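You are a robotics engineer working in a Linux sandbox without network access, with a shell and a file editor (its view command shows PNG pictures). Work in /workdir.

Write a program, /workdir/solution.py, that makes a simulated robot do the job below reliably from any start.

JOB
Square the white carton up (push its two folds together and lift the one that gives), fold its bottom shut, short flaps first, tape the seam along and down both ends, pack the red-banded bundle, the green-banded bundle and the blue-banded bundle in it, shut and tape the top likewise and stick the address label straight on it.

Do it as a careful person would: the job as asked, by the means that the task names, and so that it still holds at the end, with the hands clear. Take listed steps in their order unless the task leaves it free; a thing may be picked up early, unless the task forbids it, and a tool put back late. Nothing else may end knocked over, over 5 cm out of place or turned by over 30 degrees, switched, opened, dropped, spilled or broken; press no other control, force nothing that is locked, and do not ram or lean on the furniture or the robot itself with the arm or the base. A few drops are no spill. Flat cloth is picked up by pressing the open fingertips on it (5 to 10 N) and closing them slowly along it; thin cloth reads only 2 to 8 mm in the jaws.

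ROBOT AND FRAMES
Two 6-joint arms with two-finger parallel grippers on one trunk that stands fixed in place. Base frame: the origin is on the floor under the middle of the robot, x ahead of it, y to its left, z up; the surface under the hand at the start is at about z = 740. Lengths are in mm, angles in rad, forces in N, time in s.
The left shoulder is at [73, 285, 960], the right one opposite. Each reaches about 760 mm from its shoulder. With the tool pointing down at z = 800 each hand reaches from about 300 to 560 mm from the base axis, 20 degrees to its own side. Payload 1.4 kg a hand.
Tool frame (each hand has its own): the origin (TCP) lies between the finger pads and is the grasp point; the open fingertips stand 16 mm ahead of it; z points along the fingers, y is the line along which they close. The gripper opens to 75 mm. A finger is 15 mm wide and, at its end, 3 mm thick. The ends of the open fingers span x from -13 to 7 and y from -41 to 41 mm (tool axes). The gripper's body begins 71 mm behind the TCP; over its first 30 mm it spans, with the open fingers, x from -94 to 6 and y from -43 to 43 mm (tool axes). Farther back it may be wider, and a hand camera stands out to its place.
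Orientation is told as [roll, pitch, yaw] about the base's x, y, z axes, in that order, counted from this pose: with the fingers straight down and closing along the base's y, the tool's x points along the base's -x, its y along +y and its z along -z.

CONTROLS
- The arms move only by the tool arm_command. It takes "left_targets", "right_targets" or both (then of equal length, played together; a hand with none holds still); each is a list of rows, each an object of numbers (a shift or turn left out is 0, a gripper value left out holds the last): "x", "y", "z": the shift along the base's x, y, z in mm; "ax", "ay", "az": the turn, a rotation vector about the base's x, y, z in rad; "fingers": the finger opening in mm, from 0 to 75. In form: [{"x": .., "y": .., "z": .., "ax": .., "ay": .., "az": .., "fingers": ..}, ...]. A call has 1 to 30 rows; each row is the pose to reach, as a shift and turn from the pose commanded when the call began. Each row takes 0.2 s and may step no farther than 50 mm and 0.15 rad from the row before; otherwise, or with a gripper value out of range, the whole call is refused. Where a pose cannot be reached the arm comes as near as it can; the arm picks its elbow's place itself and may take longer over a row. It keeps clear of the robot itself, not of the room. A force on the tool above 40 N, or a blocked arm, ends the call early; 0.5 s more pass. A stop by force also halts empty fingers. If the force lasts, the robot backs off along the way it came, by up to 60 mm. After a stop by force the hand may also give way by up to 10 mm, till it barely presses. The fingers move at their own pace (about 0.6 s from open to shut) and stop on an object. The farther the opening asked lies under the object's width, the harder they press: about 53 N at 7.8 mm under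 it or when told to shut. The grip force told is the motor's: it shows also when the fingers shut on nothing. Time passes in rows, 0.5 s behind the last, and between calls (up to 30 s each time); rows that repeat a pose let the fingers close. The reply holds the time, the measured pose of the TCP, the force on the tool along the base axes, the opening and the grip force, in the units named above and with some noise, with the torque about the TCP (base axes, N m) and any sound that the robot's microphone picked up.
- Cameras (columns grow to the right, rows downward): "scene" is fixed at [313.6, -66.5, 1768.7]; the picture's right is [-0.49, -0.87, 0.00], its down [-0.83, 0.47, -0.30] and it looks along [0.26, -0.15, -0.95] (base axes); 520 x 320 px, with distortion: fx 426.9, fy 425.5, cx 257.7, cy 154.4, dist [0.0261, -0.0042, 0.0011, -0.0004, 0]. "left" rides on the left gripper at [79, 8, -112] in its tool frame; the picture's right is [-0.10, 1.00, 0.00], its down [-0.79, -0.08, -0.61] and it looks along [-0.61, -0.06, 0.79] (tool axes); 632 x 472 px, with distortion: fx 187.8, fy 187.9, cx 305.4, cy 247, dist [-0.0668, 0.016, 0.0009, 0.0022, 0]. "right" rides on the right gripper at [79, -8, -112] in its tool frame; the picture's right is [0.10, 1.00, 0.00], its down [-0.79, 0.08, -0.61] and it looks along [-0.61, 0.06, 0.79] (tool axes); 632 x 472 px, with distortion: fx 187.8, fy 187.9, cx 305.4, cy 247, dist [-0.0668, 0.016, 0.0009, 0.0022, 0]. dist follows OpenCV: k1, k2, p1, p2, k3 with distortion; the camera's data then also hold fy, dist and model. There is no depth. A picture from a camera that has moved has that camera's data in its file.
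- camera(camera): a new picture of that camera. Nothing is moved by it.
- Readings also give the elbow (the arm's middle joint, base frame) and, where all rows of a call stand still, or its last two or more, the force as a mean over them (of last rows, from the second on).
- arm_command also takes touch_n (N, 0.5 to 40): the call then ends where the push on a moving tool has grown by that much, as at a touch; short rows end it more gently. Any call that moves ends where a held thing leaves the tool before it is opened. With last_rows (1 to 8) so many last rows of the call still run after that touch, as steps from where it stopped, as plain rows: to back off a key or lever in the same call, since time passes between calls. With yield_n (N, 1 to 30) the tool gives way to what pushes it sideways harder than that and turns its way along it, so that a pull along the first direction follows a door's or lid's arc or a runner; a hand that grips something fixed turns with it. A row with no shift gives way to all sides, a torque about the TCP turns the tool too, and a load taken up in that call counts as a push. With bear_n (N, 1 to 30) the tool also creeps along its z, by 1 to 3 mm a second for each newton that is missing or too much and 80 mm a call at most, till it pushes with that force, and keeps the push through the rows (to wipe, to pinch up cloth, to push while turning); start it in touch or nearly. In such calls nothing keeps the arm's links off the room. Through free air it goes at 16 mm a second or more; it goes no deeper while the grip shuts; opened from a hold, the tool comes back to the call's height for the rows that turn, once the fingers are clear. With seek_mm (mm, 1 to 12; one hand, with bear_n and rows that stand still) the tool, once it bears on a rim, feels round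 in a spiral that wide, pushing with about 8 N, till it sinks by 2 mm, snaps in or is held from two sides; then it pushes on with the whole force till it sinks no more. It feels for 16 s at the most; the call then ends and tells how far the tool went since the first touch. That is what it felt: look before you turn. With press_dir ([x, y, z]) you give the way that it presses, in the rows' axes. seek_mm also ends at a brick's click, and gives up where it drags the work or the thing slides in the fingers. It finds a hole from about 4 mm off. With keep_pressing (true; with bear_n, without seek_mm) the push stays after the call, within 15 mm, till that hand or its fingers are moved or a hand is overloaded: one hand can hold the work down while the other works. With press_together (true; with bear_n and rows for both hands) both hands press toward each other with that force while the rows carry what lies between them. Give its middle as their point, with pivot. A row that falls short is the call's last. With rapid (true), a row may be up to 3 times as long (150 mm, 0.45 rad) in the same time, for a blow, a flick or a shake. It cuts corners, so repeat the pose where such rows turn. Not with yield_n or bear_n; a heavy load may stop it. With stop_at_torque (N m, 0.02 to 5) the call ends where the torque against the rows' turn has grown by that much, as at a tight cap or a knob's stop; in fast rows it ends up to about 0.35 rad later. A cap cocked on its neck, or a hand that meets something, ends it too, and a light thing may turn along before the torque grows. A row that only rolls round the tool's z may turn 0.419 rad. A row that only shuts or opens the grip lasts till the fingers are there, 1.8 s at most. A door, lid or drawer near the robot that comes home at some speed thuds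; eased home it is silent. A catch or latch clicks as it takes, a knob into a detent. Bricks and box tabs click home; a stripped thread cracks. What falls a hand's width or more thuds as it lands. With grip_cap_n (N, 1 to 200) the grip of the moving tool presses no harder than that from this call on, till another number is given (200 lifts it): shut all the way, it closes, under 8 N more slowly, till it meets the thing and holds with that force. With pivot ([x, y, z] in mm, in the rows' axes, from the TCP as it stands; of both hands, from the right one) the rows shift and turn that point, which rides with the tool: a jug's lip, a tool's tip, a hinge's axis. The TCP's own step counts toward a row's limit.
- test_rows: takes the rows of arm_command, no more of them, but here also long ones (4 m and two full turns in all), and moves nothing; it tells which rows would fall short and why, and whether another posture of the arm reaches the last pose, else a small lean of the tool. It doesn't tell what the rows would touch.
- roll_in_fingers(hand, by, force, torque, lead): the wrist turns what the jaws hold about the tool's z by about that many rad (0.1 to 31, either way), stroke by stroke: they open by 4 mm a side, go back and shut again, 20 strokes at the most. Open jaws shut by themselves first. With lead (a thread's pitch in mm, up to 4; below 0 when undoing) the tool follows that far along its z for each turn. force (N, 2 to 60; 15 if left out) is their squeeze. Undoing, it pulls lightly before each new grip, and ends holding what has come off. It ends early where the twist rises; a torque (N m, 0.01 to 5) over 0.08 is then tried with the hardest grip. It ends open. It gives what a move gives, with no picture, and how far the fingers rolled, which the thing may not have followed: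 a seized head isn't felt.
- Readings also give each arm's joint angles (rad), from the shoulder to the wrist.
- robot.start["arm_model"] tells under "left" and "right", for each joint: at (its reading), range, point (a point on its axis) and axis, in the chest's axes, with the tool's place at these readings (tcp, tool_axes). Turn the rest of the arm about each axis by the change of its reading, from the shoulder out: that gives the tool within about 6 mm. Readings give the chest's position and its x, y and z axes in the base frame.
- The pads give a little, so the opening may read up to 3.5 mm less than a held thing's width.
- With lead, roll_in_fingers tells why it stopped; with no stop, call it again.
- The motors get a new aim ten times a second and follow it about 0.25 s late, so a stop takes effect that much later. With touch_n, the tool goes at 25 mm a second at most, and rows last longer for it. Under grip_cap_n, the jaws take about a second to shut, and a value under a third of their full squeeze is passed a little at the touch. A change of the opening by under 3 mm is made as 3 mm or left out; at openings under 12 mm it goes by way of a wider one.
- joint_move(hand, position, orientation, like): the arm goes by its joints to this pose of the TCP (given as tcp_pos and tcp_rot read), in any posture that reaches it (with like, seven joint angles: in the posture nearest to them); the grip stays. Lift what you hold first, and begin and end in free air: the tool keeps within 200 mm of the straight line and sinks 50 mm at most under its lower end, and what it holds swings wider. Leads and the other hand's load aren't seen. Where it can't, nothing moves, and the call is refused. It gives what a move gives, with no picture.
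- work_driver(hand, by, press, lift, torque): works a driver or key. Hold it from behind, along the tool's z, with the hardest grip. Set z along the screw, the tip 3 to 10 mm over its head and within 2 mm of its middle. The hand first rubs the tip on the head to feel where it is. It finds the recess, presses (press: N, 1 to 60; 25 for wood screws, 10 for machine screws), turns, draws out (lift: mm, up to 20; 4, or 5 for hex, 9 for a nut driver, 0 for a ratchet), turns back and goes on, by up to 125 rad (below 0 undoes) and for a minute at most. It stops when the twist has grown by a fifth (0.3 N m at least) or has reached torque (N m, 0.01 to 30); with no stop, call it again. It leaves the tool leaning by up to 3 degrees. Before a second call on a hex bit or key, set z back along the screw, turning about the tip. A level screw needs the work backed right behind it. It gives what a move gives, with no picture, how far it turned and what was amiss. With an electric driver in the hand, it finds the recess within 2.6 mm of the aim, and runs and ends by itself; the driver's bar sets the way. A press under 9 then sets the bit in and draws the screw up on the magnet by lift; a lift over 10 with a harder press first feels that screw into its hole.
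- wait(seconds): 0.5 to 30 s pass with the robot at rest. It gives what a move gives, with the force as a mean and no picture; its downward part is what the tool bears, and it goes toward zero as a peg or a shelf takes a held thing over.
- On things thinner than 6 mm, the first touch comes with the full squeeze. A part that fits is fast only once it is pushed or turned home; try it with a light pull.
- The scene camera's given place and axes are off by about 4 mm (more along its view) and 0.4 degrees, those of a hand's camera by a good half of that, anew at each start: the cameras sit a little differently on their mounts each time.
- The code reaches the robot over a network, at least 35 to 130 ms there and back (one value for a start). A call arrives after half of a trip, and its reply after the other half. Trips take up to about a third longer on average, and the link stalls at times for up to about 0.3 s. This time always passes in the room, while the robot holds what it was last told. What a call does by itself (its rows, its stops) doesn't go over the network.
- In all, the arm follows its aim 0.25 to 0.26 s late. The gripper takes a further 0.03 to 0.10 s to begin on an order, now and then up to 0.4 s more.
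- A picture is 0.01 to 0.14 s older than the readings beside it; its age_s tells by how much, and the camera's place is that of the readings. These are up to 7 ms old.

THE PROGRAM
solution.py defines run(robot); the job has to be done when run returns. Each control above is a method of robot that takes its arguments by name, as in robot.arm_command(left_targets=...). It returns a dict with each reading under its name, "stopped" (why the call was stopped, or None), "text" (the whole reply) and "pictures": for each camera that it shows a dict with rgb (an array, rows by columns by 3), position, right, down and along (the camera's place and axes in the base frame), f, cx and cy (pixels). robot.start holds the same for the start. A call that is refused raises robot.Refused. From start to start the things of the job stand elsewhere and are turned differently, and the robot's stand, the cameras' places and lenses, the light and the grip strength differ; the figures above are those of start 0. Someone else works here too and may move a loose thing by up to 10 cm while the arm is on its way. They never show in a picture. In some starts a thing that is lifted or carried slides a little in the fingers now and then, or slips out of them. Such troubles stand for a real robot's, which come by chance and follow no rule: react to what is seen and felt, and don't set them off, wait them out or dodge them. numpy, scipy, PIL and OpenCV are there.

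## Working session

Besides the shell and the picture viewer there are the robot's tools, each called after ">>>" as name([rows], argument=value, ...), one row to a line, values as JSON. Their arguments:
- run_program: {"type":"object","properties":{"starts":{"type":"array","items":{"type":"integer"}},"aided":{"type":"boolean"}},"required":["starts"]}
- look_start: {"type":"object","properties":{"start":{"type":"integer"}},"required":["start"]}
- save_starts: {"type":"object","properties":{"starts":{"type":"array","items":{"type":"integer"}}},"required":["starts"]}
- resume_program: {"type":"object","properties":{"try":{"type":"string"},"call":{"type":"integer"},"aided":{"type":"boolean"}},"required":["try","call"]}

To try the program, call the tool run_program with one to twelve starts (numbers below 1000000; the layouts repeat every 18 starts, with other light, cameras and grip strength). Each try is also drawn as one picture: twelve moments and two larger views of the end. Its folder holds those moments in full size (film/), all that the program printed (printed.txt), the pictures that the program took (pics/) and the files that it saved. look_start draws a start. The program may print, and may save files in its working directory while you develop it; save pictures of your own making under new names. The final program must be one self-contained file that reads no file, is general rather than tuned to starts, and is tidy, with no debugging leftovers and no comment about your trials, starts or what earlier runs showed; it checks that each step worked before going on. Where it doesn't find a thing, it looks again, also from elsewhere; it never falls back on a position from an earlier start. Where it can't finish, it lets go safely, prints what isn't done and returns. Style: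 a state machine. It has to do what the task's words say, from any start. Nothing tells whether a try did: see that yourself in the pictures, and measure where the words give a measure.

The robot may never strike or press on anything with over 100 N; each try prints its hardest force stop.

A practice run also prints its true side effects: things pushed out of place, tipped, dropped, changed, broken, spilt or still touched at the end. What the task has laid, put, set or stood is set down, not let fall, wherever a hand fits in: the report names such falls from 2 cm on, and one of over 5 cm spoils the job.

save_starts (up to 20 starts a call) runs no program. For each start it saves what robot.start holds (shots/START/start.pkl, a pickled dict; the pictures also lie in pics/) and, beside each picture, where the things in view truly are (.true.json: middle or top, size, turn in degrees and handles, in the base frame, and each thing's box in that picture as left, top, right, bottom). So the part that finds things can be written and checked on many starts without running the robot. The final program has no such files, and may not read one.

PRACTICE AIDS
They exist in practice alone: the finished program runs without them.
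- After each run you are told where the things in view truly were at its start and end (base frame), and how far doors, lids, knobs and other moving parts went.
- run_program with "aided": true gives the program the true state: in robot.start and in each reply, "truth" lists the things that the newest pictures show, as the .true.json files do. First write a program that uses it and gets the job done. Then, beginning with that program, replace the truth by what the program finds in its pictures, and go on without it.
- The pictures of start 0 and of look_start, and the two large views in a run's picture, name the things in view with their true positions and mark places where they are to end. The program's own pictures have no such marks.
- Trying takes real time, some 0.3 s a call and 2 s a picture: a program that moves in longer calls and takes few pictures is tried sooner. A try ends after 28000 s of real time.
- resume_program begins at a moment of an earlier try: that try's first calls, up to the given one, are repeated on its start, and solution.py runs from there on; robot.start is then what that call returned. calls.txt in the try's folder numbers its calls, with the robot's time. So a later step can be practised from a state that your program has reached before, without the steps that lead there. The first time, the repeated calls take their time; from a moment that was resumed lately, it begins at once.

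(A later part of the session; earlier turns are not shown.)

```bash
cd /workdir && sed -n '338,349p' src/a_core.py; sed -n '1,58p' src/b_body.py; cat src/h_bundles.py
```

```text
    def balls(self, q, opening=None, load=None, as_read=False):
        """Centres and radii of balls that fill the arm and its load, for readings q."""
        errors = self.errors * (not as_read)
        tool, places, ways = self.chain(np.asarray(q) + errors[:6] * DEG)
        hand = np.vstack([hand_balls(self.fingers if opening is None else opening),
                          self.load if load is None else load])
        links = [places[..., a, :] * (1 - t) + places[..., a + 1, :] * t
                 for a, t in ((1, 0.45), (1, 0.7), (1, 1), (2, 0.25), (2, 0.5), (2, 0.75), (3, 0.6))]
        links += [places[..., a, :] + self.side * far * ways[..., a, :] for a, far in ((3, 22), (3, -22), (4, 48), (4, 70))]
        centres = np.concatenate([np.stack(links, -2), tool.at(hand[:, :3])], -2) + errors[6:9]
        return centres, np.r_[LINK_RADII, hand[:, 3]]


# ---------------------------------------------------------------- moving

SHELF_TOP = 856.0
SHELF = block(Pose(), (-130, -432, 815), (163, 432, SHELF_TOP))
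FEET = [block(Pose(), (10, y - 45, SHELF_TOP), (125, y + 45, 930)) for y in (-300, 300)]
MAST = block(Pose(), (-125, -62, SHELF_TOP), (-16, 62, 1800))
ROW_MM, ROW_RAD = 46.0, 0.135
MOST_GIVE = 101.0       # an arm whose command lies much farther off counts as blocked
NO_LOAD = np.zeros((0, 4))
NEAR_TIP = np.clip(20 + 0.3 * hand_balls(0)[:, 2], 0, None)     # room that the fingers need not keep at work


def all_turns(directions=200, rolls=12):
    """Orientations spread evenly over all that there are."""
    k = np.arange(directions) + 0.5
    up, around = 1 - 2 * k / directions, k * math.pi * (3 - math.sqrt(5))
    ring = np.sqrt(1 - up ** 2)
    frames = np.array([axes(z, x=X) for z in np.column_stack([ring * np.cos(around), ring * np.sin(around), up])])
    return (frames[:, None] @ about(Z, np.arange(rolls) * 2 * math.pi / rolls)).reshape(-1, 3, 3)


TURNS = all_turns()


def padded(radii):
    """The radii of an arm's balls with the room that the robot keeps between its arms' links."""
    return radii + np.where(radii >= 35, 24, np.where(radii >= 19, 14, 4))


def apart(balls, others):
    """The room between an arm's balls, for each of its postures, and the other's in any of theirs."""
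    (centres, radii), spots = balls, others[0].reshape(-1, 3)
    squares = (centres ** 2).sum(-1)[..., None] + (spots ** 2).sum(-1) - 2 * centres @ spots.T
    gaps = np.sqrt(np.maximum(squares, 0)) - np.resize(padded(others[1]), len(spots)) - padded(radii)[:, None]
    return gaps.min((-1, -2))


class Step:
    """Where the tool is to be, the force that it is to exert at a point of it, and the opening."""

    def __init__(self, pose, push=None, fingers=None, point=TIP):
        self.pose, self.push, self.fingers, self.point = pose, push, fingers, point


def lag(arm):
    """How far the working point of a tool stands off its aim."""
    return arm.true_pose().at(arm.aim.point) - arm.aim.pose.at(arm.aim.point)


class Body:
    """Both arms, moved in terms of where the tools truly are."""

    def __init__(self, robot):
        self.robot = robot
        self.left, self.right = Arm('left'), Arm('right')
        self.arms = (self.left, self.right)


# ---------------------------------------------------------------- sliding things on the table

DRAW_OPENING = 34


def pitched(degrees):
    return about(Y, np.asarray(degrees) * DEG) @ READ_UPRIGHT


def drag(job, arm, corners, force):
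    """Presses the fingertips on something that lies on the table, and draws it along from corner to corner."""
    job.move(arm, corners[0], push=-3 * Z, speed=40)
    steps = [Step(corners[0], -force * Z)]
    for start, end in zip(corners, corners[1:]):
        pull = 0.3 * force * unit(end.p - start.p + 1e-6)
        steps += [Step(start.toward(end, part), pull - force * Z) for part in (0.1, 0.4, 0.7, 1)]
    job.follow({arm: steps}, 60)
    job.follow({arm: [Step(arm.true_pose()), Step(arm.true_pose() + 45 * Z)]}, 80)


def plan_draw(job, arm, name, spots, shift):
    """The score and the tool pose for drawing a thing by a shift, with the fingertips on one of some spots of its top."""
    turns = (about(Z, np.arange(0, 360, 15) * DEG)[:, None] @ pitched(span(60, 10))).reshape(-1, 3, 3)
    tips = hand_balls(DRAW_OPENING)[NEAR_TIP > 15]
    lowest = ((turns @ tips[:, :3].T)[:, 2] - tips[:, 3]).min(-1, keepdims=True)
    tools = join(*(Pose(spot * (X + Y) - turns @ TIP * (X + Y) + (spot[2] - lowest) * Z, turns) for spot in spots))
    ease = np.min([job.rate(arm, tools + by, opening=DRAW_OPENING, touching=True, ignore=('arm', name))
                   for by in (35 * Z, 0 * Z, shift, shift + 45 * Z)], 0)
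    best = (np.minimum(ease, 0.7) + 0.4 * tools.R[:, 2, 2] ** 2 * (ease > 0.2)).argmax()
    return min(ease[best], 0.6) if ease[best] > 0.2 else -9, tools[best]


def draw_along(job, arm, tool, shift, force, correction):
    """Draws a thing along; the correction gives how far it lies off its place, as seen from above it."""
    job.rest(job.other(arm))
    job.travel(arm, tool + 35 * Z, DRAW_OPENING)
    tool = tool + correction()
    job.move(arm, tool + 20 * Z)
    job.settle(arm, 4, 2)
    drag(job, arm, [tool, tool + shift], force)


# ---------------------------------------------------------------- handling the bundles

def both_ways(poses):
    return join(poses, Pose(R=about(Z, math.pi)) @ poses)


def bundle_grips():
    """Grips of a bundle, a row for each place and pitch, with the holds that they turn into, and their costs.

    The first of a row is square; the others are askew, and the bundle turns true as the fingers shut.
    """
    rows, slants = grid((0, -20, 20, -32, 32), span(70, 10)), grid((0, -10, 10, -20, 20), (0, -11, 11, -22, 22))
    middles, turns = Pose(rows[:, None, :1] * X + 17 * Z), pitched(rows[:, 1])[:, None]
    square = Pose((6 + np.abs(slants[:, :1]) / 2 + 0 * rows[:, None, :1]) * Z, turns.repeat(len(slants), 1))
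    grips = middles @ Pose(R=about(Z, slants[:, 1] * DEG) @ about(X, slants[:, 0] * DEG)) @ square
    balls, shifts = hand_balls(74), span(8, 2)[:, None] * Y
    room = np.array([(bundle_block(Pose()).distance((grips + shift).at(balls[:, :3])) - balls[:, 3]).min(-1)
                     for shift in shifts])
    cost = (np.abs(rows) @ [1 / 200, 1 / 600] + np.maximum(np.abs(rows[:, 1]) - 45, 0) / 150)[:, None]
    cost = cost + np.abs(slants) @ [1 / 70, 1 / 90] + np.maximum(5 - room.max(0), 0) ** 2 / 25
    centred = shifts[(room - np.abs(shifts[:, 1:2, None]) / 100).argmax(0)]
    return both_ways(grips + centred), both_ways(middles @ square), np.tile(cost, (2, 1))


BUNDLE_BALLS = grid((-40, -13, 13, 40), (-18.5, 18.5), (9, 25), [9])
FOOT = grid((-49, -16, 16, 49), (-27.5, 0, 27.5), [17])
GRIPS, HOLDS, GRIP_COSTS = bundle_grips()
PACK_GRIPS = {colour: both_ways(stack([Pose([x, 0, 30], pitched(pitch))]))      # they leave the hand room in the carton
              for colour, (x, pitch) in zip(BANDS, ((-35, -8), (32, 10), (-10, 4)))}
SHELF_PLACES = slid(Pose(SHELF_TOP * Z), grid((92, 116), (-105, -10, 85), (-15, 0, 15)))
CROSSING = np.array([(290, -215, 900), (130, -135, 940)])      # where the table comes nearest to the shelf


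def grip_scores(job, arm, colour, pose, grips):
    """Scores grips of a bundle at a pose, and the way down to them."""
    options = dict(opening=70, touching=True, ignore=('arm', 'bundle ' + colour))
    return np.minimum(*(job.rate(arm, pose @ grips + height * Z, **options) for height in (0, 45)))


def bundle_worth(job, arm, colour, pose):
    """Scores all grips of a bundle at a pose, less their costs."""
    scores = grip_scores(job, arm, colour, pose, GRIPS)
    return np.where(scores > 0.15, np.minimum(scores, 0.8) - GRIP_COSTS, -9)


def find_bundle(job, colour):
    """Looks for a bundle where it was last, and then all over the table and the shelf."""
    pose = job.bundles[colour]
    arm = job.nearer_arm(pose.p)
    job.rest(job.other(arm))
    found = locate_bundle([job.look_from(arm, pose.at(FOOT + 20 * Z))], colour, pose, 130)
    if not found:
        job.rest(job.left)
        found = locate_bundle(overview(job), colour, flat_pose(450, -150, 0), (350, 500))
    if not found:
        shot = job.look_from(job.right, SHELF_PLACES.at(BUNDLE * Z), (230, 360), 0.8)
        found = locate_bundle([shot], colour, flat_pose(100, -20, 0, SHELF_TOP), (70, 200))
    if not found:
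        raise Failed(f'the {colour}-banded bundle is lost')
    job.note_bundle(colour, found)


def see_bundle(job, arm, colour):
    """A bundle's pose as seen from the hand that stands over it."""
    planned = job.bundles[colour]
    pose = locate_bundle([job.shot(arm)], colour, planned, 120, rise=5 if planned.p[2] < TABLE + 20 else 1)
    job.note_bundle(colour, pose) if pose else find_bundle(job, colour)
    if not pose or np.max(np.divide(planned.gap(pose), (30, 0.3))) > 1:
        raise Failed(f'the {colour}-banded bundle is not where it was')
    return pose


def pick_bundle(job, arm, colour, grip, hold):
    """Takes a bundle up with a grip that leaves it in this hold."""
    job.rest(job.other(arm))
    job.travel(arm, job.bundles[colour] @ grip + 50 * Z, 74)
    pose = see_bundle(job, arm, colour)
    if arm.reach(pose @ grip)[1] < -0.01:
        raise Failed(f'the {colour}-banded bundle lies beyond this grip')
    job.move(arm, pose @ grip + 38 * Z)
    job.settle(arm, 3, 2)
    job.move(arm, pose @ grip, speed=60)
    if lag(arm)[2] < 16:
        job.settle(arm, 4, 2)
    job.trace('at the bundle')
    if lag(arm)[2] > 6 or norm(lag(arm)) > 11 or not 46 < job.grip(arm, 0) < 67:
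        job.grip(arm, 74)
        job.shift(arm, 50 * Z)
        raise Failed(f'the {colour}-banded bundle was not gripped')
    job.take(arm, 'bundle ' + colour, hold, BUNDLE_BALLS, 0.8)
    job.shift(arm, 45 * Z, speed=80)


def carry_bundle(job, arm, pose, margin=18.0):
    """Takes a bundle to a pose of the tool, keeping it above the table or the shelf as far as can be."""
    here, there = (SHELF.distance(one.p * [1, 1, 0] + (SHELF_TOP - 5) * Z) < 30 for one in (arm.aim.pose, pose))
    for spot in CROSSING[::1 if there else -1] if here != there else ():
        poses = Pose(spot, TURNS[TURNS[:, 2, 2] < -0.3])
        q, score = arm.reach(poses)[0], job.rate(arm, poses)
        effort = norm(q - arm.q) + norm(q - arm.reach(pose)[0])
        if score.max() > 0.7:
            job.travel(arm, poses[np.where(score > 0.7, effort, np.inf).argmin()], margin=margin)
    job.travel(arm, pose, margin=margin)


def lay_bundle(job, arm, colour, hold, goal):
    """Lays a bundle down, and sees where it has come to lie."""
    carry_bundle(job, arm, goal @ hold + 30 * Z)
    job.settle(arm, 4, 2)
    job.move(arm, goal @ hold, speed=40)
    job.grip(arm, 72)
    job.note_bundle(colour, goal)
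    job.shift(arm, 50 * Z)
    found = locate_bundle([job.shot(arm)], colour, goal, 30)
    job.note_bundle(colour, found) if found else find_bundle(job, colour)


def move_bundle(job, colour, goals, worth, good, least):
    """Carries a bundle to the goal of most worth that is good. Tells whether a grip above the least served."""
    goals, worth = goals[worth > 0], np.tile(worth[worth > 0], 2)
    goals, options = join(goals, goals @ Pose(R=about(Z, math.pi))), []
    for arm in job.arms:
        scores = bundle_worth(job, arm, colour, job.bundles[colour])
        usable = np.flatnonzero(scores.max(1) > least)
        ease = arm.reach(goals[:, None] @ HOLDS[usable, 0])[1] / 0.2
        total = np.where(ease > 0.25, worth[:, None] + 0.3 * np.minimum(ease, 1) + scores.max(1)[usable], -9)
        for k in np.flatnonzero(total.max(1, initial=-9) > -9):
            options += [(total[k, n], arm, goals[k], usable[n], scores[usable[n]].argmax())
                        for n in np.argsort(-total[k])[:4] if total[k, n] > -9]
    for _, arm, goal, number, slant in sorted(options, key=lambda option: -option[0])[:400]:
        if grip_scores(job, arm, colour, goal, HOLDS[[number], slant])[0] > 0.3 and good(goal):
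            pick_bundle(job, arm, colour, GRIPS[number, slant], HOLDS[number, slant])
            lay_bundle(job, arm, colour, HOLDS[number, slant], goal)
            return True
    return False


def to_shelf(job, colour, least):
    room = np.min([np.full(len(SHELF_PLACES.p), 60.0)]
                  + [bundle_block(pose).distance(SHELF_PLACES.at(FOOT)).min(-1)
                     for other, pose in job.bundles.items() if other != colour], 0)
    ease = grip_scores(job, job.right, colour, SHELF_PLACES[:, None], PACK_GRIPS[colour]).max(1)
    worth = np.where((room > 22) & (ease > 0.3), np.minimum(ease, 0.8) + 0.6, -1)
    return move_bundle(job, colour, SHELF_PLACES, worth - norm(SHELF_PLACES.p - job.bundles[colour].p) / 1500,
                       lambda goal: True, least)


def into_reach(job, colour, least):
    """Lays a bundle where it can be taken from above."""
    pose = job.bundles[colour]
    goals = slid(pose, grid(span(240, 30), span(240, 30), np.arange(0, 180, 30)))
    room = job.table_room(goals.at(FOOT), ('bundle ' + colour,))
    goals, room = goals[room > 12], room[room > 12]
    upright = HOLDS[(HOLDS.R[:, 0, 2, 2] < -0.75) & (HOLDS.p[:, 0, 0] == 0), 0]
    ease = np.max([np.clip(arm.reach(goals[:, None] @ upright)[1] / 0.2, 0, 1).sum(1) for arm in job.arms], 0)
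    worth = np.minimum(ease / 6, 1) + np.minimum(room, 40) / 100 - norm(goals.p - pose.p) / 1000 - 0.5
    return move_bundle(job, colour, goals, worth, lambda goal: max(
        grip_scores(job, arm, colour, goal, upright).max() for arm in job.arms) > 0.5, least)


def draw_nearer(job, colour, least):
    """Draws a bundle to where it can be gripped."""
    pose, name, options = job.bundles[colour], 'bundle ' + colour, []
    for shift in about(Z, np.arange(0, 360, 30) * DEG) @ (110 * X):
        if job.table_room((pose + np.outer((0.5, 1), shift)).at(FOOT), (name,)).min() > 8:
            then = max(-0.7, *(bundle_worth(job, arm, colour, pose + shift).max() for arm in job.arms))
            for arm in job.arms:
                ease, tool = plan_draw(job, arm, name, [pose.at(BUNDLE * Z)], shift)
                options.append((ease + then, arm, tool, shift))
    worth, arm, tool, shift = max(options, key=lambda option: option[0], default=(-9,) * 4)
    if worth < least + 0.6:
        return False
    draw_along(job, arm, tool, shift, 4, lambda: see_bundle(job, arm, colour).p - pose.p)
    job.note_bundle(colour, job.bundles[colour] + shift)
    find_bundle(job, colour)
    return True


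def bring_on(job, colours):
    """Brings one of these bundles to the shelf or a step toward it, by the surest means that there is."""
    means = ((to_shelf, 0.4), (into_reach, 0.4), (to_shelf, 0.15), (into_reach, 0.15), (draw_nearer, 0.3),
             (to_shelf, -1), (into_reach, -1), (draw_nearer, -1))
    if not any(move(job, colour, least) for move, least in means for colour in colours):
        raise Failed('no bundle can be reached')


def shelve(job):
    """Makes room on the table: the bundles wait on the robot's own shelf till the carton is ready."""
    for colour in BANDS:
        if 'bundle ' + colour not in job.things:
            find_bundle(job, colour)
    lying = [colour for colour, pose in job.bundles.items() if pose.p[2] < TABLE + 20]
    if not lying:
        return place_flat
    bring_on(job, lying)
    return shelve
```

```bash
cd /workdir && cat src/dbg.py an/k4.py f.sh p.sh go.sh mk.sh; cat src/w_run.py
```

```text
import pickle, time, os, base64, zlib
np.set_printoptions(precision=2, suppress=True, linewidth=200)
TRUTH, BASE, STATE, DRY = {}, 0, None, 'DRY' in os.environ
def keep(name, what):
    with open(name, 'ab') as f: pickle.dump(what, f)
_note = Body.note
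def note(self, reply):
    self.reply = reply; self.calls = getattr(self, 'calls', BASE - 1) + 1
    keep('log.pkl', {k: v for k, v in reply.items() if k not in ('pictures', 'arm_model')})
    for t in reply.get('truth') or []: TRUTH[t['name']] = t
    if reply.get('stopped'): print("STOP", self.calls, reply['stopped'][:150])
    for k in reply:
        if 'out of reach' in k: print("SHORT", self.calls, k[:5], reply[k])
    for l in reply.get('text', '').split('\n'):
        if 'leant' in l: print("LEAN", self.calls, l[4:9], l.split(',')[-1], l[10:18])
    if reply.get('heard', 'rip').replace('rip', '').strip(', '): print("HEARD", self.calls, reply['heard'])
    _note(self, reply)
    for a in self.arms if getattr(self, 'things', None) and self.left.q is not None and self.right.q is not None else ():
        c, r = a.balls(a.q, a.opening)
        for n in ('wall', 'leaflet', 'feeder head'):
            d = (self.things[n].distance(c) - r).min() if n in self.things else 99
            if d < 2 and NEAR.get((a.name, n)) != round(d): print('NEAR', self.calls, a.name, n, round(d)); NEAR[a.name, n] = round(d)
    return reply
NEAR = {}
Body.note = note
def plain(o, top=False):
    if isinstance(o, Arm) and not top: return ('@arm', o.name)
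    if isinstance(o, (Body, np.random.Generator, Shot)) and not top: return ('@body',)
    if callable(o): return ('@f', o.__name__)
    if type(o).__name__ in globals() and hasattr(o, '__dict__') and isinstance(globals()[type(o).__name__], type):
        return ('@', type(o).__name__, {k: plain(v) for k, v in o.__dict__.items() if k not in ('robot', 'reply', 'random', 'calls')})
    if isinstance(o, dict): return ('@d', [(plain(k), plain(v)) for k, v in o.items()])
    if isinstance(o, list): return [plain(v) for v in o]
    if isinstance(o, tuple): return ('@t', [plain(v) for v in o])
    return o
def unplain(o, b):
    if isinstance(o, list): return [unplain(v, b) for v in o]
    if not isinstance(o, tuple): return o
    if o[0] == '@arm': return getattr(b, o[1])
    if o[0] == '@body': return None
    if o[0] == '@f': return globals()[o[1]]
    if o[0] == '@t': return tuple(unplain(v, b) for v in o[1])
    if o[0] == '@d': return {unplain(k, b): unplain(v, b) for k, v in o[1]}
    c = globals()[o[1]]; x = c.__new__(c); x.__dict__.update({k: unplain(v, b) for k, v in o[2].items()}); return x
def frozen(b): return dict(arms=[plain(a, True) for a in b.arms], job=plain(b, True), truth=dict(TRUTH))
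def thaw(b, s):
    for a, d in zip(b.arms, s['arms']): a.__dict__.update(unplain(d, b).__dict__)
    b.__dict__.update(unplain(s['job'], b).__dict__); TRUTH.update({**s['truth'], **TRUTH})
def dump(b, tag=None): keep('state.pkl', (b.calls, tag, pickle.dumps(frozen(b))))
def restore(b):
    thaw(b, pickle.loads(zlib.decompress(base64.b64decode(STATE))))
    if DRY: b.robot.P = {a.name: (a.sent.p, a.sent.R) for a in b.arms}
_shot = Job.shot
def shot_(self, arm):
    s = _shot(self, arm); s.call = self.calls; s.truth = {t['name']: t for t in self.reply.get('truth') or []}
    pic = {k: v for k, v in self.reply['pictures'][arm.name].items() if k != 'rgb'}
    keep('shots.pkl', (self.calls, arm.name, pic, frozen(self), s.truth)); return s
Job.shot = shot_
def true_flat(T=None):
    T = T or TRUTH; lw, bw = T['white carton left wall'], T['white carton back wall']
    x = unit((np.array(bw['pivot']) - lw['pivot']) * [1, 1, 0]); c = np.array(bw['pivot']) - 185.3 * x
    return flat_pose(c[0], c[1], math.atan2(x[1], x[0]))
def true_pose_of(name, T=None):
    t = (T or TRUTH)[name]; return flat_pose(*t['centre'][:2], t['yaw'] * DEG)
def off(A, B, turn_=360):
    return '(%.0f %.0f %.1f)' % (*(A.p - B.p)[:2], ((yaw_of(A) - yaw_of(B)) / DEG + turn_ / 2) % turn_ - turn_ / 2)
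def why(b, arm, pose, **kw):
    q, room = arm.reach(pose); out = {'room': round(float(room), 2)}
    names = list(b.things) + ['arm']
    for n in names:
        c = float(b.clearance(arm, q, ignore=tuple(m for m in names if m != n), touching=True, **kw))
        base = float(b.clearance(arm, q, ignore=tuple(names), touching=True, **kw))
        if c < base - 1e-6 and c < 20: out[n] = round(c)
    out['base'] = round(base); print('why', arm.name, out, np.round(q, 2))
def true_box(T):
    """The carton as the truth has it, upright, or None"""
    K = Carton(Pose()); A, B = [], []
    th = [t['now'] if 'back' not in n else 180 - t['now'] for U in (T, TRUTH) for n, t in U.items() if 'wall' in n and 'now' in t]
    if not th: return None
    K.skew = (90 - th[0]) * DEG
    for side in SIDES:
        ts = {'front': 'back', 'back': 'front'}.get(side, side); t = T.get(f'white carton {ts} wall')
        if t: A.append(K.wall(side).at([0, 0, 1.5])); B.append(t['centre'])
        for end, e in ((1, 'top'), (-1, 'bottom')):
            n = f'white carton {ts} {e} flap'; t = T.get(n) or TRUTH.get(n)
            if t: K.angles[side, end] = t['now'] * DEG
            if n in T: A.append(K.flap(side, end).at([0, 38.5, 1.5])); B.append(t['centre'])
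    if len(A) < 3: return None
    A, B = np.array(A), np.array(B); R = Rotation.align_vectors(B - B.mean(0), A - A.mean(0))[0].as_matrix()
    K.pose = Pose(B.mean(0) - R @ A.mean(0), R); fit_ = np.abs(K.pose.at(A) - B).max()
    if abs(R[2, 2]) > 0.7: K = K.righted()
    K.fit = fit_; K.n = len(A); return K
def box_text(K):
    if K is None: return 'no box'
    P = K.pose; fl = ' '.join(f"{s[0].upper()}{a / DEG:.0f}" for (s, e), a in K.angles.items() if e > 0) + ''.join(f" {s[0]}{a / DEG:.0f}" for (s, e), a in K.angles.items() if e < 0 and 3 < abs(a / DEG) < 86)
    return f"{np.round(P.p)} yaw {yaw_of(P) / DEG:.0f} {'' if P.R[2, 2] > 0.9995 else np.round(P.R[2], 2)} th {90 - K.skew / DEG:.0f} {fl}" + (f" fit {K.fit:.0f}" if getattr(K, 'fit', 0) > 4 else '')
def kdiff(K, T):
    if T is None: return '?'
    d = K.pose.p - T.pose.p
    return f"({d[0]:.0f} {d[1]:.0f} {d[2]:.0f} y{wrap(yaw_of(K.pose) - yaw_of(T.pose)) / DEG:.1f} s{(K.skew - T.skew) / DEG:.0f} " + ' '.join(f'{(K.angles[s, 1] - T.angles[s, 1]) / DEG:.0f}' for s in SIDES) + ')'
def now(b): return {t['name']: t for t in b.reply.get('truth') or []}
def show_box(b, tag=''): print(f"[{b.calls}] {tag} {box_text(true_box(now(b)))}")
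def brief(b, arm, F=None, point=TIP):
    F = F or Pose(); p = arm.true_pose()
    print(f"   {arm.name[0]} {np.round(F.local(p.at(point)))} off{np.round((p.at(point) - arm.aim.pose.at(point)) @ F.R)} F{np.round(-arm.force @ F.R)}")
UNTIL = ()
def enter(job, state):
    dump(job, state.__name__); print(f'[{job.calls}] ->', state.__name__, f"t={job.reply.get('t', 0):.0f} real={time.time() - T0:.0f}")
    if state.__name__ in UNTIL: raise Halt()
    try: return state(job)
    except Exception as e:
        import traceback; print('  FAIL', job.calls, type(e).__name__, e, 'at:', ' < '.join(f'{t.name}:{t.lineno}' for t in traceback.extract_tb(__import__('sys').exc_info()[2])[1:5]))
        FAILS.append(state)
        if len(FAILS) > MOST_FAILS: raise Halt()
        raise
class Halt(BaseException): pass
FAILS, MOST_FAILS = [], 0
T0 = time.time()
def resumed(robot):
    job = Job(robot)
    if STATE: restore(job)
    for a in job.arms: a.__dict__.setdefault('held', 0.0)
    job.__dict__.setdefault('packed', []); job.visits = Counter()
    if getattr(job, 'gun_hold', None): job.right.grasp, job.taken = job.gun_hold, 'gun'
    if 'label feeder' in job.things: job.forget('label'); job.note_label(job.label)
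    return job
def traced(name, text):
    f = globals()[name]
    def g(*a, **k):
        r = f(*a, **k); print('  ', name, text(r, *a, **k)); return r
    g.__name__ = name; globals()[name] = g
def bundle_off(c, P): return 'None' if not P else off(P, true_pose_of(c + '-banded bundle'), 180) if c + '-banded bundle' in TRUTH else '?'
if DRY:
    def locate_bundle(shots, colour, pose, reach, **k): return pose
    def locate(shots, outline, pose, *a, **k): return pose, 1.0
    def locate_carton(shot, carton, *a, **k): return carton, 1.0
    def locate_held(shot, outline, hold, doubt, arm=None): return hold + 0
    def locate_label(shots, pose, reach): return pose
    def fit_carton(shot, carton, *a, **k): return carton, 1.0
def trace(self, *tag):
    K = true_box(now(self)); R = (K or Carton(Pose())).pose.R
    print(f"   [{self.calls}]", *tag, '|', box_text(K), '|', *[a.name[0] + ','.join(f'{v:.0f}' for v in lag(a) @ R) for a in self.arms], *label_text(now(self), K))
def label_text(T, K):
    t = T.get('address label')
    if not t or not K or norm((np.array(t['centre']) - K.pose.p)[:2]) > 110: return []
    return ['| label', np.round(K.lid.local(t['centre'])), round((t['yaw'] - yaw_of(K.pose) / DEG) % 180 - 90), t.get('tilt')]
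Job.trace = trace
def run(robot):
    job = resumed(robot)
    try: main(job)
    except Halt: pass
    finally: dump(job, 'end'); print('end', job.calls); print(' ' * 2500)
if DRY:
    _tp = Arm.true_pose
    Arm.true_pose = lambda self, bent=None, errors=None: self.aim.pose if bent is None and self.aim else _tp(self, bent, errors)
exec(open('/workdir/an/lib.py').read()); exec(load())
def state(r,call):
    job=Job(Rb(1)); rec=[x for x in records(rundir(r)+'/state.pkl') if x[0]<=call][-1]; thaw(job,pickle.loads(rec[2])); return job
if __name__=='__main__':
  job=state('112_start7',207); K=job.carton
  changes = grid(span(60, 30), span(60, 30), np.arange(-48, 100, 12))
  goals = slid(work_place(job, ON_FLAPS), changes)
  room = job.table_room(goals.at(grid((-113, 0, 113), (-78, 0, 78), [-120])), ('carton',), 35)
  worth = np.tile(np.minimum(room / 15, 1) - np.abs(changes) @ [0.001, 0.001, 0.002] - 1, 2)
  goals = join(*(goals @ Pose(R=about(axis, math.pi)) for axis in (X, Y)))
  for yaw in map(int,sys.argv[1:]):
    for y in (-50,-130,-210,-290):
        out=[]
        for x in (330,370,410,450,490):
            k=Carton(flat_pose(x,y,yaw*DEG)@Pose([0,0,77],about(X,-math.pi/2)),4*DEG); job.note_carton(k)
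            s,arm,*_=plan_carry(job,k,BOTTOM,goals,worth); out.append('  -  ' if s<-1 else f'{s:.2f}{arm.name[0]}')
        print(yaw,y,*out)
#!/bin/bash
# f.sh RUN [width]: the failures and stops of each try of a run
for d in $(ls -d /workdir/runs/$1* | sort -V); do echo "== $(basename $d) $(grep -o 'real=[0-9]*' $d/printed.txt | tail -1)"; grep -E "FAIL|STOP|SHORT|LEAN|NEAR|HEARD|Not done|straight|packed," $d/printed.txt | sed "s,  *, ,g; s/ FAIL / /; s/Failed //; s/ at: / @/" | cut -c1-${2:-130} | head -${3:-8}; done
#!/bin/bash
# p.sh RUN [lines] [width]: the tails of what the tries of a run printed
for d in $(ls -d /workdir/runs/$1* | sort -V); do echo "== $(basename $d)"; grep -v '^ *$' $d/printed.txt | sed "s,  *, ,g" | cut -c1-${3:-230} | tail -${2:-6}; done
#!/bin/bash
# go.sh eN.py RUN CALL : build and dry-run
cd /workdir; ./mk.sh $1 $2 $3 && timeout 550 python3 dry.py $2 $3 2>&1 | cut -c1-180 | grep -v '^ *$' | tail -${4:-12}
#!/bin/bash
python3 /workdir/mk.py "$@"


# ---------------------------------------------------------------- the state machine

PATIENCE, MOST_VISITS = 3, 25
AFTER_FAILURE = {square_up: place_flat, fold_short: review_flaps, fold_long: review_flaps, swing: review_flaps,
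                 take_gun: review_flaps, tape: check_tape, put_gun_down: check_tape, check_tape: review_flaps,
                 pack: line_up, take_label: reach_label, stick_label: review_label}     # other states are tried again


def ease_off(job, arm):
    job.move(arm, arm.true_pose())


def put_back(job, arm):
    """Lays what a hand holds where it came from."""
    if arm.held and job.taken == 'gun':
        put_gun_down(job)
    elif arm.held and job.taken == 'carton':
        set_carton_down(job, arm, job.carton.pose)
    elif arm.held:
        colour = job.taken.split()[-1]
        lay_bundle(job, arm, colour, arm.grasp, job.bundles[colour])


def set_down(job, arm):
    """Lowers what a hand still holds till it rests on what is below, and opens the fingers."""
    if arm.held:
        centres, radii = arm.balls(arm.q)
        job.shift(arm, (TABLE - (centres[:, 2] - radii).min()) * Z, touch_n=8)
        job.grip(arm, 75)
        job.shift(arm, 50 * Z)


def let_go(job, arms):
    """Ends all pushing, lays down what is held, and draws the arms back; the higher one first."""
    arms = sorted(arms, key=lambda arm: -arm.read.p[2])
    for act in (ease_off, put_back, put_back, set_down, Job.rest, Job.rest):
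        for arm in arms:
            with suppress(Exception):
                act(job, arm)


def report(job):
    steps = {'squaring the carton up': job.carton, 'shutting and taping its bottom': job.seams > 0,
             **{f'packing the {colour}-banded bundle': colour in job.packed for colour in BANDS},
             'shutting and taping its top': job.seams > 1, 'sticking the label on': job.label_place}
    undone = [name for name, done in steps.items() if not done]
    print('Not done: ' + ', '.join(undone) if undone else 'The carton is packed, taped and labelled.')


def enter(job, state):
    return state(job)


def recover(job, state):
    """Lets go as far as is needed after a state has failed, and gives the state in which that can be made good."""
    if state is take_gun and holds_lid(job):
        let_go(job, [job.right])
        return take_gun
    if not job.label_hold:
        let_go(job, job.arms)
    return AFTER_FAILURE.get(state, state)


def work(job, state):
    """Each state does one step, checks it, and gives the next."""
    failures = Counter()
    while state and job.visits[state] < MOST_VISITS:
        job.visits[state] += 1
        try:
            failures[state], state = 0, enter(job, state)
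        except Exception as reason:
            print(f'{state.__name__}: {reason}')
            failures[state] += 1
            if failures[state] <= PATIENCE:
                state = recover(job, state)
            elif state is return_gun:
                let_go(job, job.arms)
                state = reach_label
            else:
                break
    let_go(job, job.arms)
    report(job)


def run(robot):
    work(Job(robot), survey)
```

```bash
cd /workdir && ./f.sh 114 150 12; cat an/calls.py an/lib.py | head -80
```

```text
== 114_start7 real=903
LEAN 141 right up to 7 N forearm 
NEAR 141 right leaflet -3
NEAR 142 right leaflet -2
NEAR 143 right leaflet 1
NEAR 144 right leaflet 0
NEAR 145 right leaflet -2
NEAR 146 right leaflet -1
NEAR 147 right leaflet 0
HEARD 160 thud
 182 the carton is not to be seen @stand_up:1963 < g:3134 < find_carton:1844
 202 the carton is not to be seen @stand_up:1963 < g:3134 < find_carton:1844
 221 the carton is not to be seen @stand_up:1963 < g:3134 < find_carton:1844
== 114_start10 real=977
 79 no free way for the left arm @shelve:1662 < bring_on:1650 < <genexpr>:1650 < to_shelf:1611
NEAR 84 left wall -4
NEAR 85 left wall -6
NEAR 86 left wall -4
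NEAR 87 left wall -3
NEAR 88 left wall -12
 131 no free way for the left arm @shelve:1662 < bring_on:1650 < <genexpr>:1650 < to_shelf:1611
NEAR 136 left wall -4
NEAR 138 left wall -5
NEAR 139 left wall -12
NEAR 140 left wall -11
Not done: squaring the carton up, shutting and taping its bottom, packing the red-banded bundle, packing the green-banded bundle, packing the blue-ban
== 114_start108 real=2409
STOP 90 stopped in row 6 (right hand): the held thing left the tool; the commanded pose is now the measured one
 92 something has slipped from the right hand @shelve:1662 < bring_on:1650 < <genexpr>:1650 < to_shelf:1611
NEAR 118 right wall -11
STOP 363 stopped in row 3 (right hand): the force on the tool passed its limit at 40 N (the readings are from after the stop); the commanded pose is n
 365 a move was cut short: stopped in row 3 (right hand): the force on the tool passed its limit at 40 N (the readings are from after the stop); the c
HEARD 479 snap
 532 the red-banded bundle has slid in the fingers @pack:2654
LEAN 703 right up to 5 N forearm 
LEAN 704 right up to 5 N forearm 
HEARD 780 rip, snap, rip
HEARD 786 snap
The carton is packed, taped and labelled.
== 114_start110 real=1726
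 101 the blue-banded bundle is not where it was @shelve:1662 < bring_on:1650 < <genexpr>:1650 < to_shelf:1611
 106 the blue-banded bundle is not where it was @shelve:1662 < bring_on:1650 < <genexpr>:1650 < to_shelf:1611
STOP 362 stopped in row 2 (right hand): the force on the tool passed its limit at 40 N (the readings are from after the stop); the commanded pose is n
 364 a move was cut short: stopped in row 2 (right hand): the force on the tool passed its limit at 40 N (the readings are from after the stop); the c
STOP 452 stopped in row 3 (right hand): the force on the tool passed its limit at 40 N (the readings are from after the stop); the commanded pose is n
 454 a move was cut short: stopped in row 3 (right hand): the force on the tool passed its limit at 40 N (the readings are from after the stop); the c
STOP 542 stopped in row 8 (right hand): the arm was blocked; the commanded pose is now the measured one
STOP 546 stopped in row 7 (right hand): the arm was blocked; the commanded pose is now the measured one
STOP 553 stopped in row 1 (right hand): the arm was blocked; the commanded pose is now the measured one
 555 a move was cut short: stopped in row 1 (right hand): the arm was blocked; the commanded pose is now the measured one @tape:2463 < settle:523 < fo
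== 114_start112 real=727
 165 the carton has not stayed open @stand_up:1965
 178 the carton has not stayed open @stand_up:1965
 185 the carton has not stayed open @stand_up:1965
 196 the carton has not stayed open @stand_up:1965
Not done: shutting and taping its bottom, packing the red-banded bundle, packing the green-banded bundle, packing the blue-banded bundle, shutting and
== 114_start113 real=772
 171 the carton cannot be stood up @stand_up:1982
 191 the carton is not to be seen @stand_up:1963 < g:3134 < find_carton:1844
 202 the carton has not stayed open @stand_up:1965
 210 the carton has not stayed open @stand_up:1965
Not done: shutting and taping its bottom, packing the red-banded bundle, packing the green-banded bundle, packing the blue-banded bundle, shutting and
== 114_start116 real=804
Not done: squaring the carton up, shutting and taping its bottom, packing the red-banded bundle, packing the green-banded bundle, packing the blue-ban
== 114_start117 real=740
STOP 105 stopped in row 10 (left hand): the force on the tool passed its limit at 40 N (the readings are from after the stop); the commanded pose is n
 107 a move was cut short: stopped in row 10 (left hand): the force on the tool passed its limit at 40 N (the readings are from after the stop); the c
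STOP 124 stopped in row 10 (left hand): the force on the tool passed its limit at 40 N (the readings are from after the stop); the commanded pose is n
 126 a move was cut short: stopped in row 10 (left hand): the force on the tool passed its limit at 40 N (the readings are from after the stop); the c
STOP 187 stopped in row 10 (left hand): the force on the tool passed its limit at 40 N (the readings are from after the stop); the commanded pose is n
 189 a move was cut short: stopped in row 10 (left hand): the force on the tool passed its limit at 40 N (the readings are from after the stop); the c
STOP 207 stopped in row 10 (left hand): the force on the tool passed its limit at 40 N (the readings are from after the stop); the commanded pose is n
 209 a move was cut short: stopped in row 10 (left hand): the force on the tool passed its limit at 40 N (the readings are from after the stop); the c
STOP 279 stopped in row 9 (left hand): the force on the tool passed its limit at 40 N (the readings are from after the stop); the commanded pose is no
 281 a move was cut short: stopped in row 9 (left hand): the force on the tool passed its limit at 40 N (the readings are from after the stop); the co
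== 114_start120 real=948
STOP 145 stopped in row 10 (left hand): the force on the tool passed its limit at 40 N (the readings are from after the stop); the commanded pose is n
 147 a move was cut short: stopped in row 10 (left hand): the force on the tool passed its limit at 40 N (the readings are from after the stop); the c
STOP 156 stopped in row 10 (left hand): the force on the tool passed its limit at 40 N (the readings are from after the stop); the commanded pose is n
 158 a move was cut short: stopped in row 10 (left hand): the force on the tool passed its limit at 40 N (the readings are from after the stop); the c
STOP 198 stopped in row 10 (left hand): the force on the tool passed its limit at 40 N (the readings are from after the stop); the commanded pose is n
 200 a move was cut short: stopped in row 10 (left hand): the force on the tool passed its limit at 40 N (the readings are from after the stop); the c
STOP 239 stopped in row 10 (left hand): the force on the tool passed its limit at 40 N (the readings are from after the stop); the commanded pose is n
 241 a move was cut short: stopped in row 10 (left hand): the force on the tool passed its limit at 40 N (the readings are from after the stop); the c
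STOP 320 stopped in row 10 (left hand): the force on the tool passed its limit at 40 N (the readings are from after the stop); the commanded pose is n
 322 a move was cut short: stopped in row 10 (left hand): the force on the tool passed its limit at 40 N (the readings are from after the stop); the c
== 114_start122 real=1031
Not done: squaring the carton up, shutting and taping its bottom, packing the red-banded bundle, packing the green-banded bundle, packing the blue-ban
== 114_start123 real=2166
NEAR 349 right wall 1
NEAR 350 right wall 0
HEARD 365 snap
 400 no free way for the left arm @line_up:1992 < rest:1244 < travel:651 < way:644
 446 the green-banded bundle does not go in @pack:2666
LEAN 597 right up to 5 N forearm 
LEAN 598 right up to 5 N forearm 
 658 the carton gives way under the gun @tape:2475 < roll:2452
HEARD 661 snap
 679 the tape does not run down the left end @check_tape:2510
 770 the carton gives way under the gun @tape:2475 < roll:2452
== 114_start125 real=1762
HEARD 384 snap, rip
HEARD 393 snap
 491 the blue-banded bundle has slid in the fingers @pack:2654
SHORT 497 right row 4 (row 4: the arm would meet the robot's body; short by 5.0 mm and 0.0 rad)
SHORT 500 right row 4 (row 4: the arm would meet the robot's body; short by 5.0 mm and 0.0 rad)
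SHORT 502 right row 1 (row 1: the arm would meet the robot's body; short by 14.0 mm and 0.0 rad)
 534 the blue-banded bundle has slid in the fingers @pack:2654
 559 the blue-banded bundle has slid in the fingers @pack:2654
SHORT 565 right row 4 (row 4: the arm would meet the robot's body; short by 4.0 mm and 0.0 rad)
SHORT 568 right row 4 (row 4: the arm would meet the robot's body; short by 4.0 mm and 0.0 rad)
SHORT 570 right row 1 (row 1: the arm would meet the robot's body; short by 14.0 mm and 0.0 rad)
 600 the blue-banded bundle has slid in the fingers @pack:2654
"""calls.py RUN_startN a b [hands]: the readings of some calls"""
import sys,pickle,re,numpy as np
np.set_printoptions(precision=0,suppress=True)
d='/workdir/runs/'+sys.argv[1]; f=open(d+'/log.pkl','rb'); L=[]
while True:
    try: L.append(pickle.load(f))
    except EOFError: break
m=re.findall(r'^BASE = (\d+)',open(d+'/solution.py').read(),re.M); base=int(m[-1]) if m else 0
for k in range(int(sys.argv[2]),int(sys.argv[3])+1):
    l=L[k-base]; s=f"{k} t{l.get('t',0):.1f}"
    for h in ('left','right'):
        if h[0] in (sys.argv[4] if len(sys.argv)>4 else 'lr') and h+'_tcp_pos' in l: s+=f" {h[0]}{np.array(l[h+'_tcp_pos'])} F{np.array(l[h+'_contact_force'])} o{l[h+'_opening']:.1f}"
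    if len(sys.argv)>5: s+=' '+' '.join(f"{np.array(t['centre'])}{t.get('yaw',0):.0f}" for t in l.get('truth') or [] if sys.argv[5] in t['name'])
    print(re.sub(' +',' ',s).replace('. ',' ').replace('.]',']').replace('[ ','['))
import glob,pickle,json,os,sys
os.environ['DRY']='1'
def load():
    return ''.join(open(f).read() for f in sorted(glob.glob('/workdir/src/[a-w]_*.py'))+['/workdir/src/dbg.py'])
def truth(n):
    return {t['name']:t for f in glob.glob(f'/workdir/shots/{n}/pics/*.true.json') for t in json.load(open(f))['things']}
class Rb:
    def __init__(s,n=1): s.start=pickle.load(open(f'/workdir/shots/{n}/start.pkl','rb'))
def records(f):
    out=[]; f=open(f,'rb')
    while True:
        try: out.append(pickle.load(f))
        except EOFError: return out
def rundir(r): return sorted(glob.glob(f'/workdir/runs/{r}'+('' if '_' in r else '*')))[-1]
def stored(r, calls=None, last=True):
    """the job (as at the last picture loaded) and the shots of a run"""
    d=rundir(r); job=Job(Rb(1)); shots=[]
    recs=records(d+'/shots.pkl'); files=sorted((f for f in glob.glob(d+'/pics/*.png') if 'scene' not in f), key=lambda f:int(os.path.basename(f).split('_')[0]))[-len(recs):]
    for (call,name,pic,fz,T),f in zip(recs,files):
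        if calls is not None and call not in calls: continue
        TRUTH.clear(); thaw(job,fz); pic['rgb']=cv2.imread(f)[...,::-1].copy()
        s=Shot(job,getattr(job,name),pic); s.call=call; s.truth=T; shots.append(s)
    return job,shots
def draw(s, *outlines, gamma=0.8, blocks=()):
    im=(255*(s.rgb/255.)**gamma).astype(np.uint8)[...,::-1].copy(); im[s.blank]=im[s.blank]*0.6+(40,0,40); c=s.camera()
    for o,col in zip(outlines,((0,255,0),(0,0,255),(255,0,0),(0,255,255),(255,0,255),(255,255,0))*3):
        ok=o.faces(c.p)
        for t in blocks: ok&=~t.hides(c.p,o.points)
        for p in s.pixels(c.local(o.points[ok])):
            if np.abs(p).max()<2000: im[min(max(int(p[1]+.5),0),im.shape[0]-1),min(max(int(p[0]+.5),0),im.shape[1]-1)]=col; cv2.circle(im,(int(p[0]+.5),int(p[1]+.5)),1,col,-1)
    im=im[::-1,::-1].copy(); cv2.putText(im,str(getattr(s,'call',''))+s.arm.name[0],(30,40),0,0.7,(0,255,255),2); return im
def sheet(ims,n=3,scale=0.75,name='a'):
    ims=[cv2.resize(i,None,fx=scale,fy=scale,interpolation=cv2.INTER_AREA if scale<1 else cv2.INTER_CUBIC) for i in ims]
    while len(ims)%n: ims.append(ims[0]*0)
    cv2.imwrite(f'/workdir/v/{name}.png',np.vstack([np.hstack(ims[i:i+n]) for i in range(0,len(ims),n)]))
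os.makedirs('/tmp/dry',exist_ok=True); os.chdir('/tmp/dry')
def real(): return load().replace("if DRY:\n    def locate_bundle","if 0:\n    def locate_bundle")
def kdiff(K,T):
    d=K.pose.p-T.pose.p; return f"({d[0]:.0f} {d[1]:.0f} {d[2]:.0f} y{wrap(yaw_of(K.pose)-yaw_of(T.pose))/DEG:.1f} s{(K.skew-T.skew)/DEG:.1f} "+' '.join(f'{(K.angles[s,1]-T.angles[s,1])/DEG:.0f}' for s in SIDES)+')'
def upright(s, at=None, size=260, zoom=2.0):
    """the picture turned upright, cut round a point of the room"""
    c=s.camera(); h,w=s.rgb.shape[:2]; im=(255*(s.rgb/255.)**0.7).astype(np.uint8)[...,::-1].copy()
    at=c.at([0,0,200]) if at is None else np.asarray(at,float)
    p,q=s.pixels(c.local(np.array([at,at+Z]))); a=np.degrees(np.arctan2(*(q-p)*[1,-1]))
    M=cv2.getRotationMatrix2D(tuple(p),a,zoom); n=int(size*zoom); M[:,2]+=n/2-p
    im=cv2.warpAffine(im,M,(n,n),flags=cv2.INTER_CUBIC); cv2.putText(im,str(s.call)+s.arm.name[0],(8,24),0,0.7,(0,255,255),2); return im
```

```bash
cd /workdir && cat an/m6.py an/ed.py; for s in 108 110 123 125 112; do grep -A22 -m1 -- '-> square_up' runs/114_start$s/printed.txt | sed "s,  *, ,g" | cut -c1-120 | tail -14 | awk 'NR==5||NR==6||NR==7||NR==9||NR==10||NR==13'; echo; done; sed -n '/^def stand_up/,/^def line_up/p' src/j_stand.py
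```

```text
exec(open('/workdir/an/c4.py').read())
for n in map(int,sys.argv[1:]):
    job=setup3(n); job.note_flat(true_flat()); t=time.time(); out=[]
    job.trace=lambda *a: out.append(f'{np.round(a[1][:2])} {a[2]} now {a[3]} best {a[4]}')
    try: plan=choose_drag(job)
    except Failed as e: print(n,*out,e); continue
    if plan:
        G=plan[0]; print(n,*out,'->',np.round(G.p[:2]),round(yaw_of(G)/DEG),'via',np.round(plan[1].p[:,:2]).tolist(), 'sq %.2f op %.2f'%(squeeze_scores(job,stack([G])).max(),opening_scores(job,stack([G]))[0]),'t%.0f'%(time.time()-t),flush=True)
    else: print(n,*out)
def sub(f,a,b):
    f='/workdir/src/'+f; s=open(f).read(); assert s.count(a)==1,(f,a,s.count(a)); open(f,'w').write(s.replace(a,b))
def between(f,a,b,new):
    f='/workdir/src/'+f; s=open(f).read(); i=s.index(a); j=s.index(b,i) if b else len(s); open(f,'w').write(s[:i]+new+s[j:])
 [162] 50 4 0 | [ 424. -258. 800.] yaw -111 [-0.01 -1. 0. ] th 48 L0 R-0 F0 B0 | l-1,-0,-1 r2,4,-2
 [163] 70 4 0 | [ 433. -235. 815.] yaw -111 [-0.01 -1. -0. ] th 70 L0 R-0 F0 B0 | l-1,0,-2 r-2,-0,-2
 [164] 90 3 2 | [ 442. -210. 820.] yaw -111 [-0.01 -1. -0. ] th 91 L0 R-0 F0 B0 | l-1,1,-2 r-2,-1,-1
 [168] 110 3 | [ 451. -187. 814.] yaw -111 [ 0. -1. 0.] th 110 L0 R-0 F0 B0 | l1,-0,0 r0,-2,-1
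 [169] 125 2 | [ 457. -170. 805.] yaw -111 [ 0. -1. 0.] th 125 L0 R-0 F0 B0 | l1,-0,0 r-0,-2,-1
 [172] 125 1 | [ 466. -157. 808.] yaw -110 [ 0. -1. -0.] th 121 L0 R-0 F0 B0 | l1,-0,0 r-0,4,-3

 [161] 50 4 0 | [ 411. -209. 799.] yaw -102 [-0.01 -1. 0. ] th 48 L0 R-0 F0 B0 | l0,1,-0 r2,2,-1
 [162] 70 4 0 | [ 416. -185. 815.] yaw -102 [-0.01 -1. 0. ] th 70 L0 R-0 F0 B0 | l0,-0,0 r-3,-2,-0
 [163] 90 3 2 | [ 422. -160. 820.] yaw -102 [-0.01 -1. 0. ] th 90 L0 R-0 F0 B0 | l-0,1,-0 r-2,-2,-0
 [167] 110 3 | [ 427. -134. 814.] yaw -102 [ 0. -1. 0.] th 110 L0 R-0 F0 B0 | l1,0,1 r-0,-3,-0
 [168] 125 2 | [ 431. -116. 804.] yaw -102 [ 0. -1. 0.] th 126 L0 R-0 F0 B0 | l1,0,1 r0,-1,0
 [171] 125 1 | [ 437. -102. 808.] yaw -102 [ 0. -1. 0.] th 121 L0 R-0 F0 B0 | l1,0,1 r-0,4,-4

 [141] 50 4 0 | [ 364. -249. 800.] yaw -106 [-0. -1. 0.01] th 48 L0 R-0 F0 B0 | l-0,1,-1 r3,1,-2
 [142] 70 4 0 | [ 372. -224. 815.] yaw -106 [-0.01 -1. 0. ] th 72 L0 R-0 F0 B0 | l-1,1,-1 r-3,-3,-3
 [143] 90 3 2 | [ 379. -199. 820.] yaw -106 [-0.01 -1. 0. ] th 92 L0 R-0 F0 B0 | l-1,1,-2 r-4,-3,-2
 [147] 110 3 | [ 386. -174. 813.] yaw -106 [-0. -1. -0.] th 112 L0 R-0 F0 B0 | l0,1,0 r-2,-2,-3
 [148] 125 2 | [ 391. -158. 804.] yaw -106 [ 0. -1. 0.] th 126 L0 R-0 F0 B0 | l0,1,0 r0,-1,-3
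 [151] 125 1 | [ 401. -140. 809.] yaw -107 [-0. -1. 0.] th 119 L0 R-0 F0 B0 | l0,1,0 r-2,1,-3

 [135] 50 4 0 | [ 414. -253. 798.] yaw -102 [-0. -1. 0.01] th 46 L0 R-0 F0 B0 | l0,-1,-1 r6,6,0
 [136] 70 4 0 | [ 420. -226. 816.] yaw -102 [-0.01 -1. 0. ] th 71 L0 R-0 F0 B0 | l0,-1,-0 r-3,-2,1
 [137] 90 3 2 | [ 425. -201. 820.] yaw -102 [-0.02 -1. 0. ] th 92 L0 R-0 F0 B0 | l1,-1,-0 r-4,-2,1
 [141] 110 3 | [ 430. -176. 813.] yaw -102 [-0. -1. 0.] th 111 L0 R-0 F0 B0 | l1,1,2 r-3,-2,1
 [142] 125 2 | [ 434. -158. 804.] yaw -102 [ 0. -1. 0.] th 126 L0 R-0 F0 B0 | l1,1,2 r-1,-1,-0
 [145] 125 1 | [ 443. -142. 808.] yaw -102 [ 0. -1. 0.] th 120 L0 R-0 F0 B0 | l1,1,2 r-1,6,-1

 [141] 50 4 0 | [ 386. -239. 799.] yaw -107 [-0. -1. 0.01] th 47 L0 R-0 F0 B0 | l1,0,-1 r5,3,1
 [142] 70 4 0 | [ 394. -214. 815.] yaw -108 [-0.01 -1. 0. ] th 71 L0 R-0 F0 B0 | l1,0,-1 r-2,-3,-1
 [143] 90 3 2 | [ 402. -189. 820.] yaw -108 [-0.02 -1. 0. ] th 92 L0 R-0 F0 B0 | l1,0,-0 r-2,-3,-1
 [147] 110 3 | [ 410. -162. 814.] yaw -108 [ 0. -1. -0.] th 110 L0 R-0 F0 B0 | l-1,-2,0 r1,3,-2
 [148] 125 2 | [433. -93. 813.] yaw -108 [-0. -1. -0.] th 67 L0 R-0 F0 B0 | l-1,-2,0 r7,8,-1
 [151] 125 1 | [438. -78. 808.] yaw -108 [-0. -1. 0.] th 58 L0 R-0 F0 B0 | l-1,-2,0 r3,9,-3

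def stand_up(job):
    """Stands the carton on its top flaps; first it is turned, if no hand gets at a bottom flap."""
    job.rest(job.left)
    carton = find_carton(job)
    if abs(carton.skew) > 25 * DEG:
        raise Failed('the carton has not stayed open')
    changes = grid(span(60, 30), span(60, 30), np.arange(-48, 100, 12))
    goals = slid(work_place(job, ON_FLAPS), changes)
    room = job.table_room(goals.at(grid((-113, 0, 113), (-78, 0, 78), [-120])), ('carton',), 35)
    worth = np.tile(np.minimum(room / 15, 1) - np.abs(changes) @ [0.001, 0.001, 0.002] - 1, 2)
    goals = join(*(goals @ Pose(R=about(axis, math.pi)) for axis in (X, Y)))
    score, *plan = plan_carry(job, carton, BOTTOM, goals, worth)
    options = []
    for angle, drift in grid((25, 35, 45, 55), (-1, 0, 1)) if score < 0.8 else ():
        goal = slid(carton.pose, (0, 0, -angle)) + about(Z, -angle / 2 * DEG) @ carton.pose.R[:, 2] * angle * drift
        ease, tools = plan_swivel(job, goal)
        if ease > 0.2:
            later = plan_carry(job, carton.at(slid(goal, (-12, 0, 6))), BOTTOM, goals, worth)[0]
            options.append((min(later, 0.4 + ease) - angle / 200, goal, tools))
    best = max(options, key=lambda option: option[0], default=(-9,))
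    job.trace('stand', round(score, 2), round(best[0], 2))
    if max(score, best[0]) < -1:
        raise Failed('the carton cannot be stood up')
    if best[0] > score + 0.2:
        swivel(job, *best[1:])
        return stand_up
    carry_carton(job, *plan)
    return line_up


def line_up(job):
```

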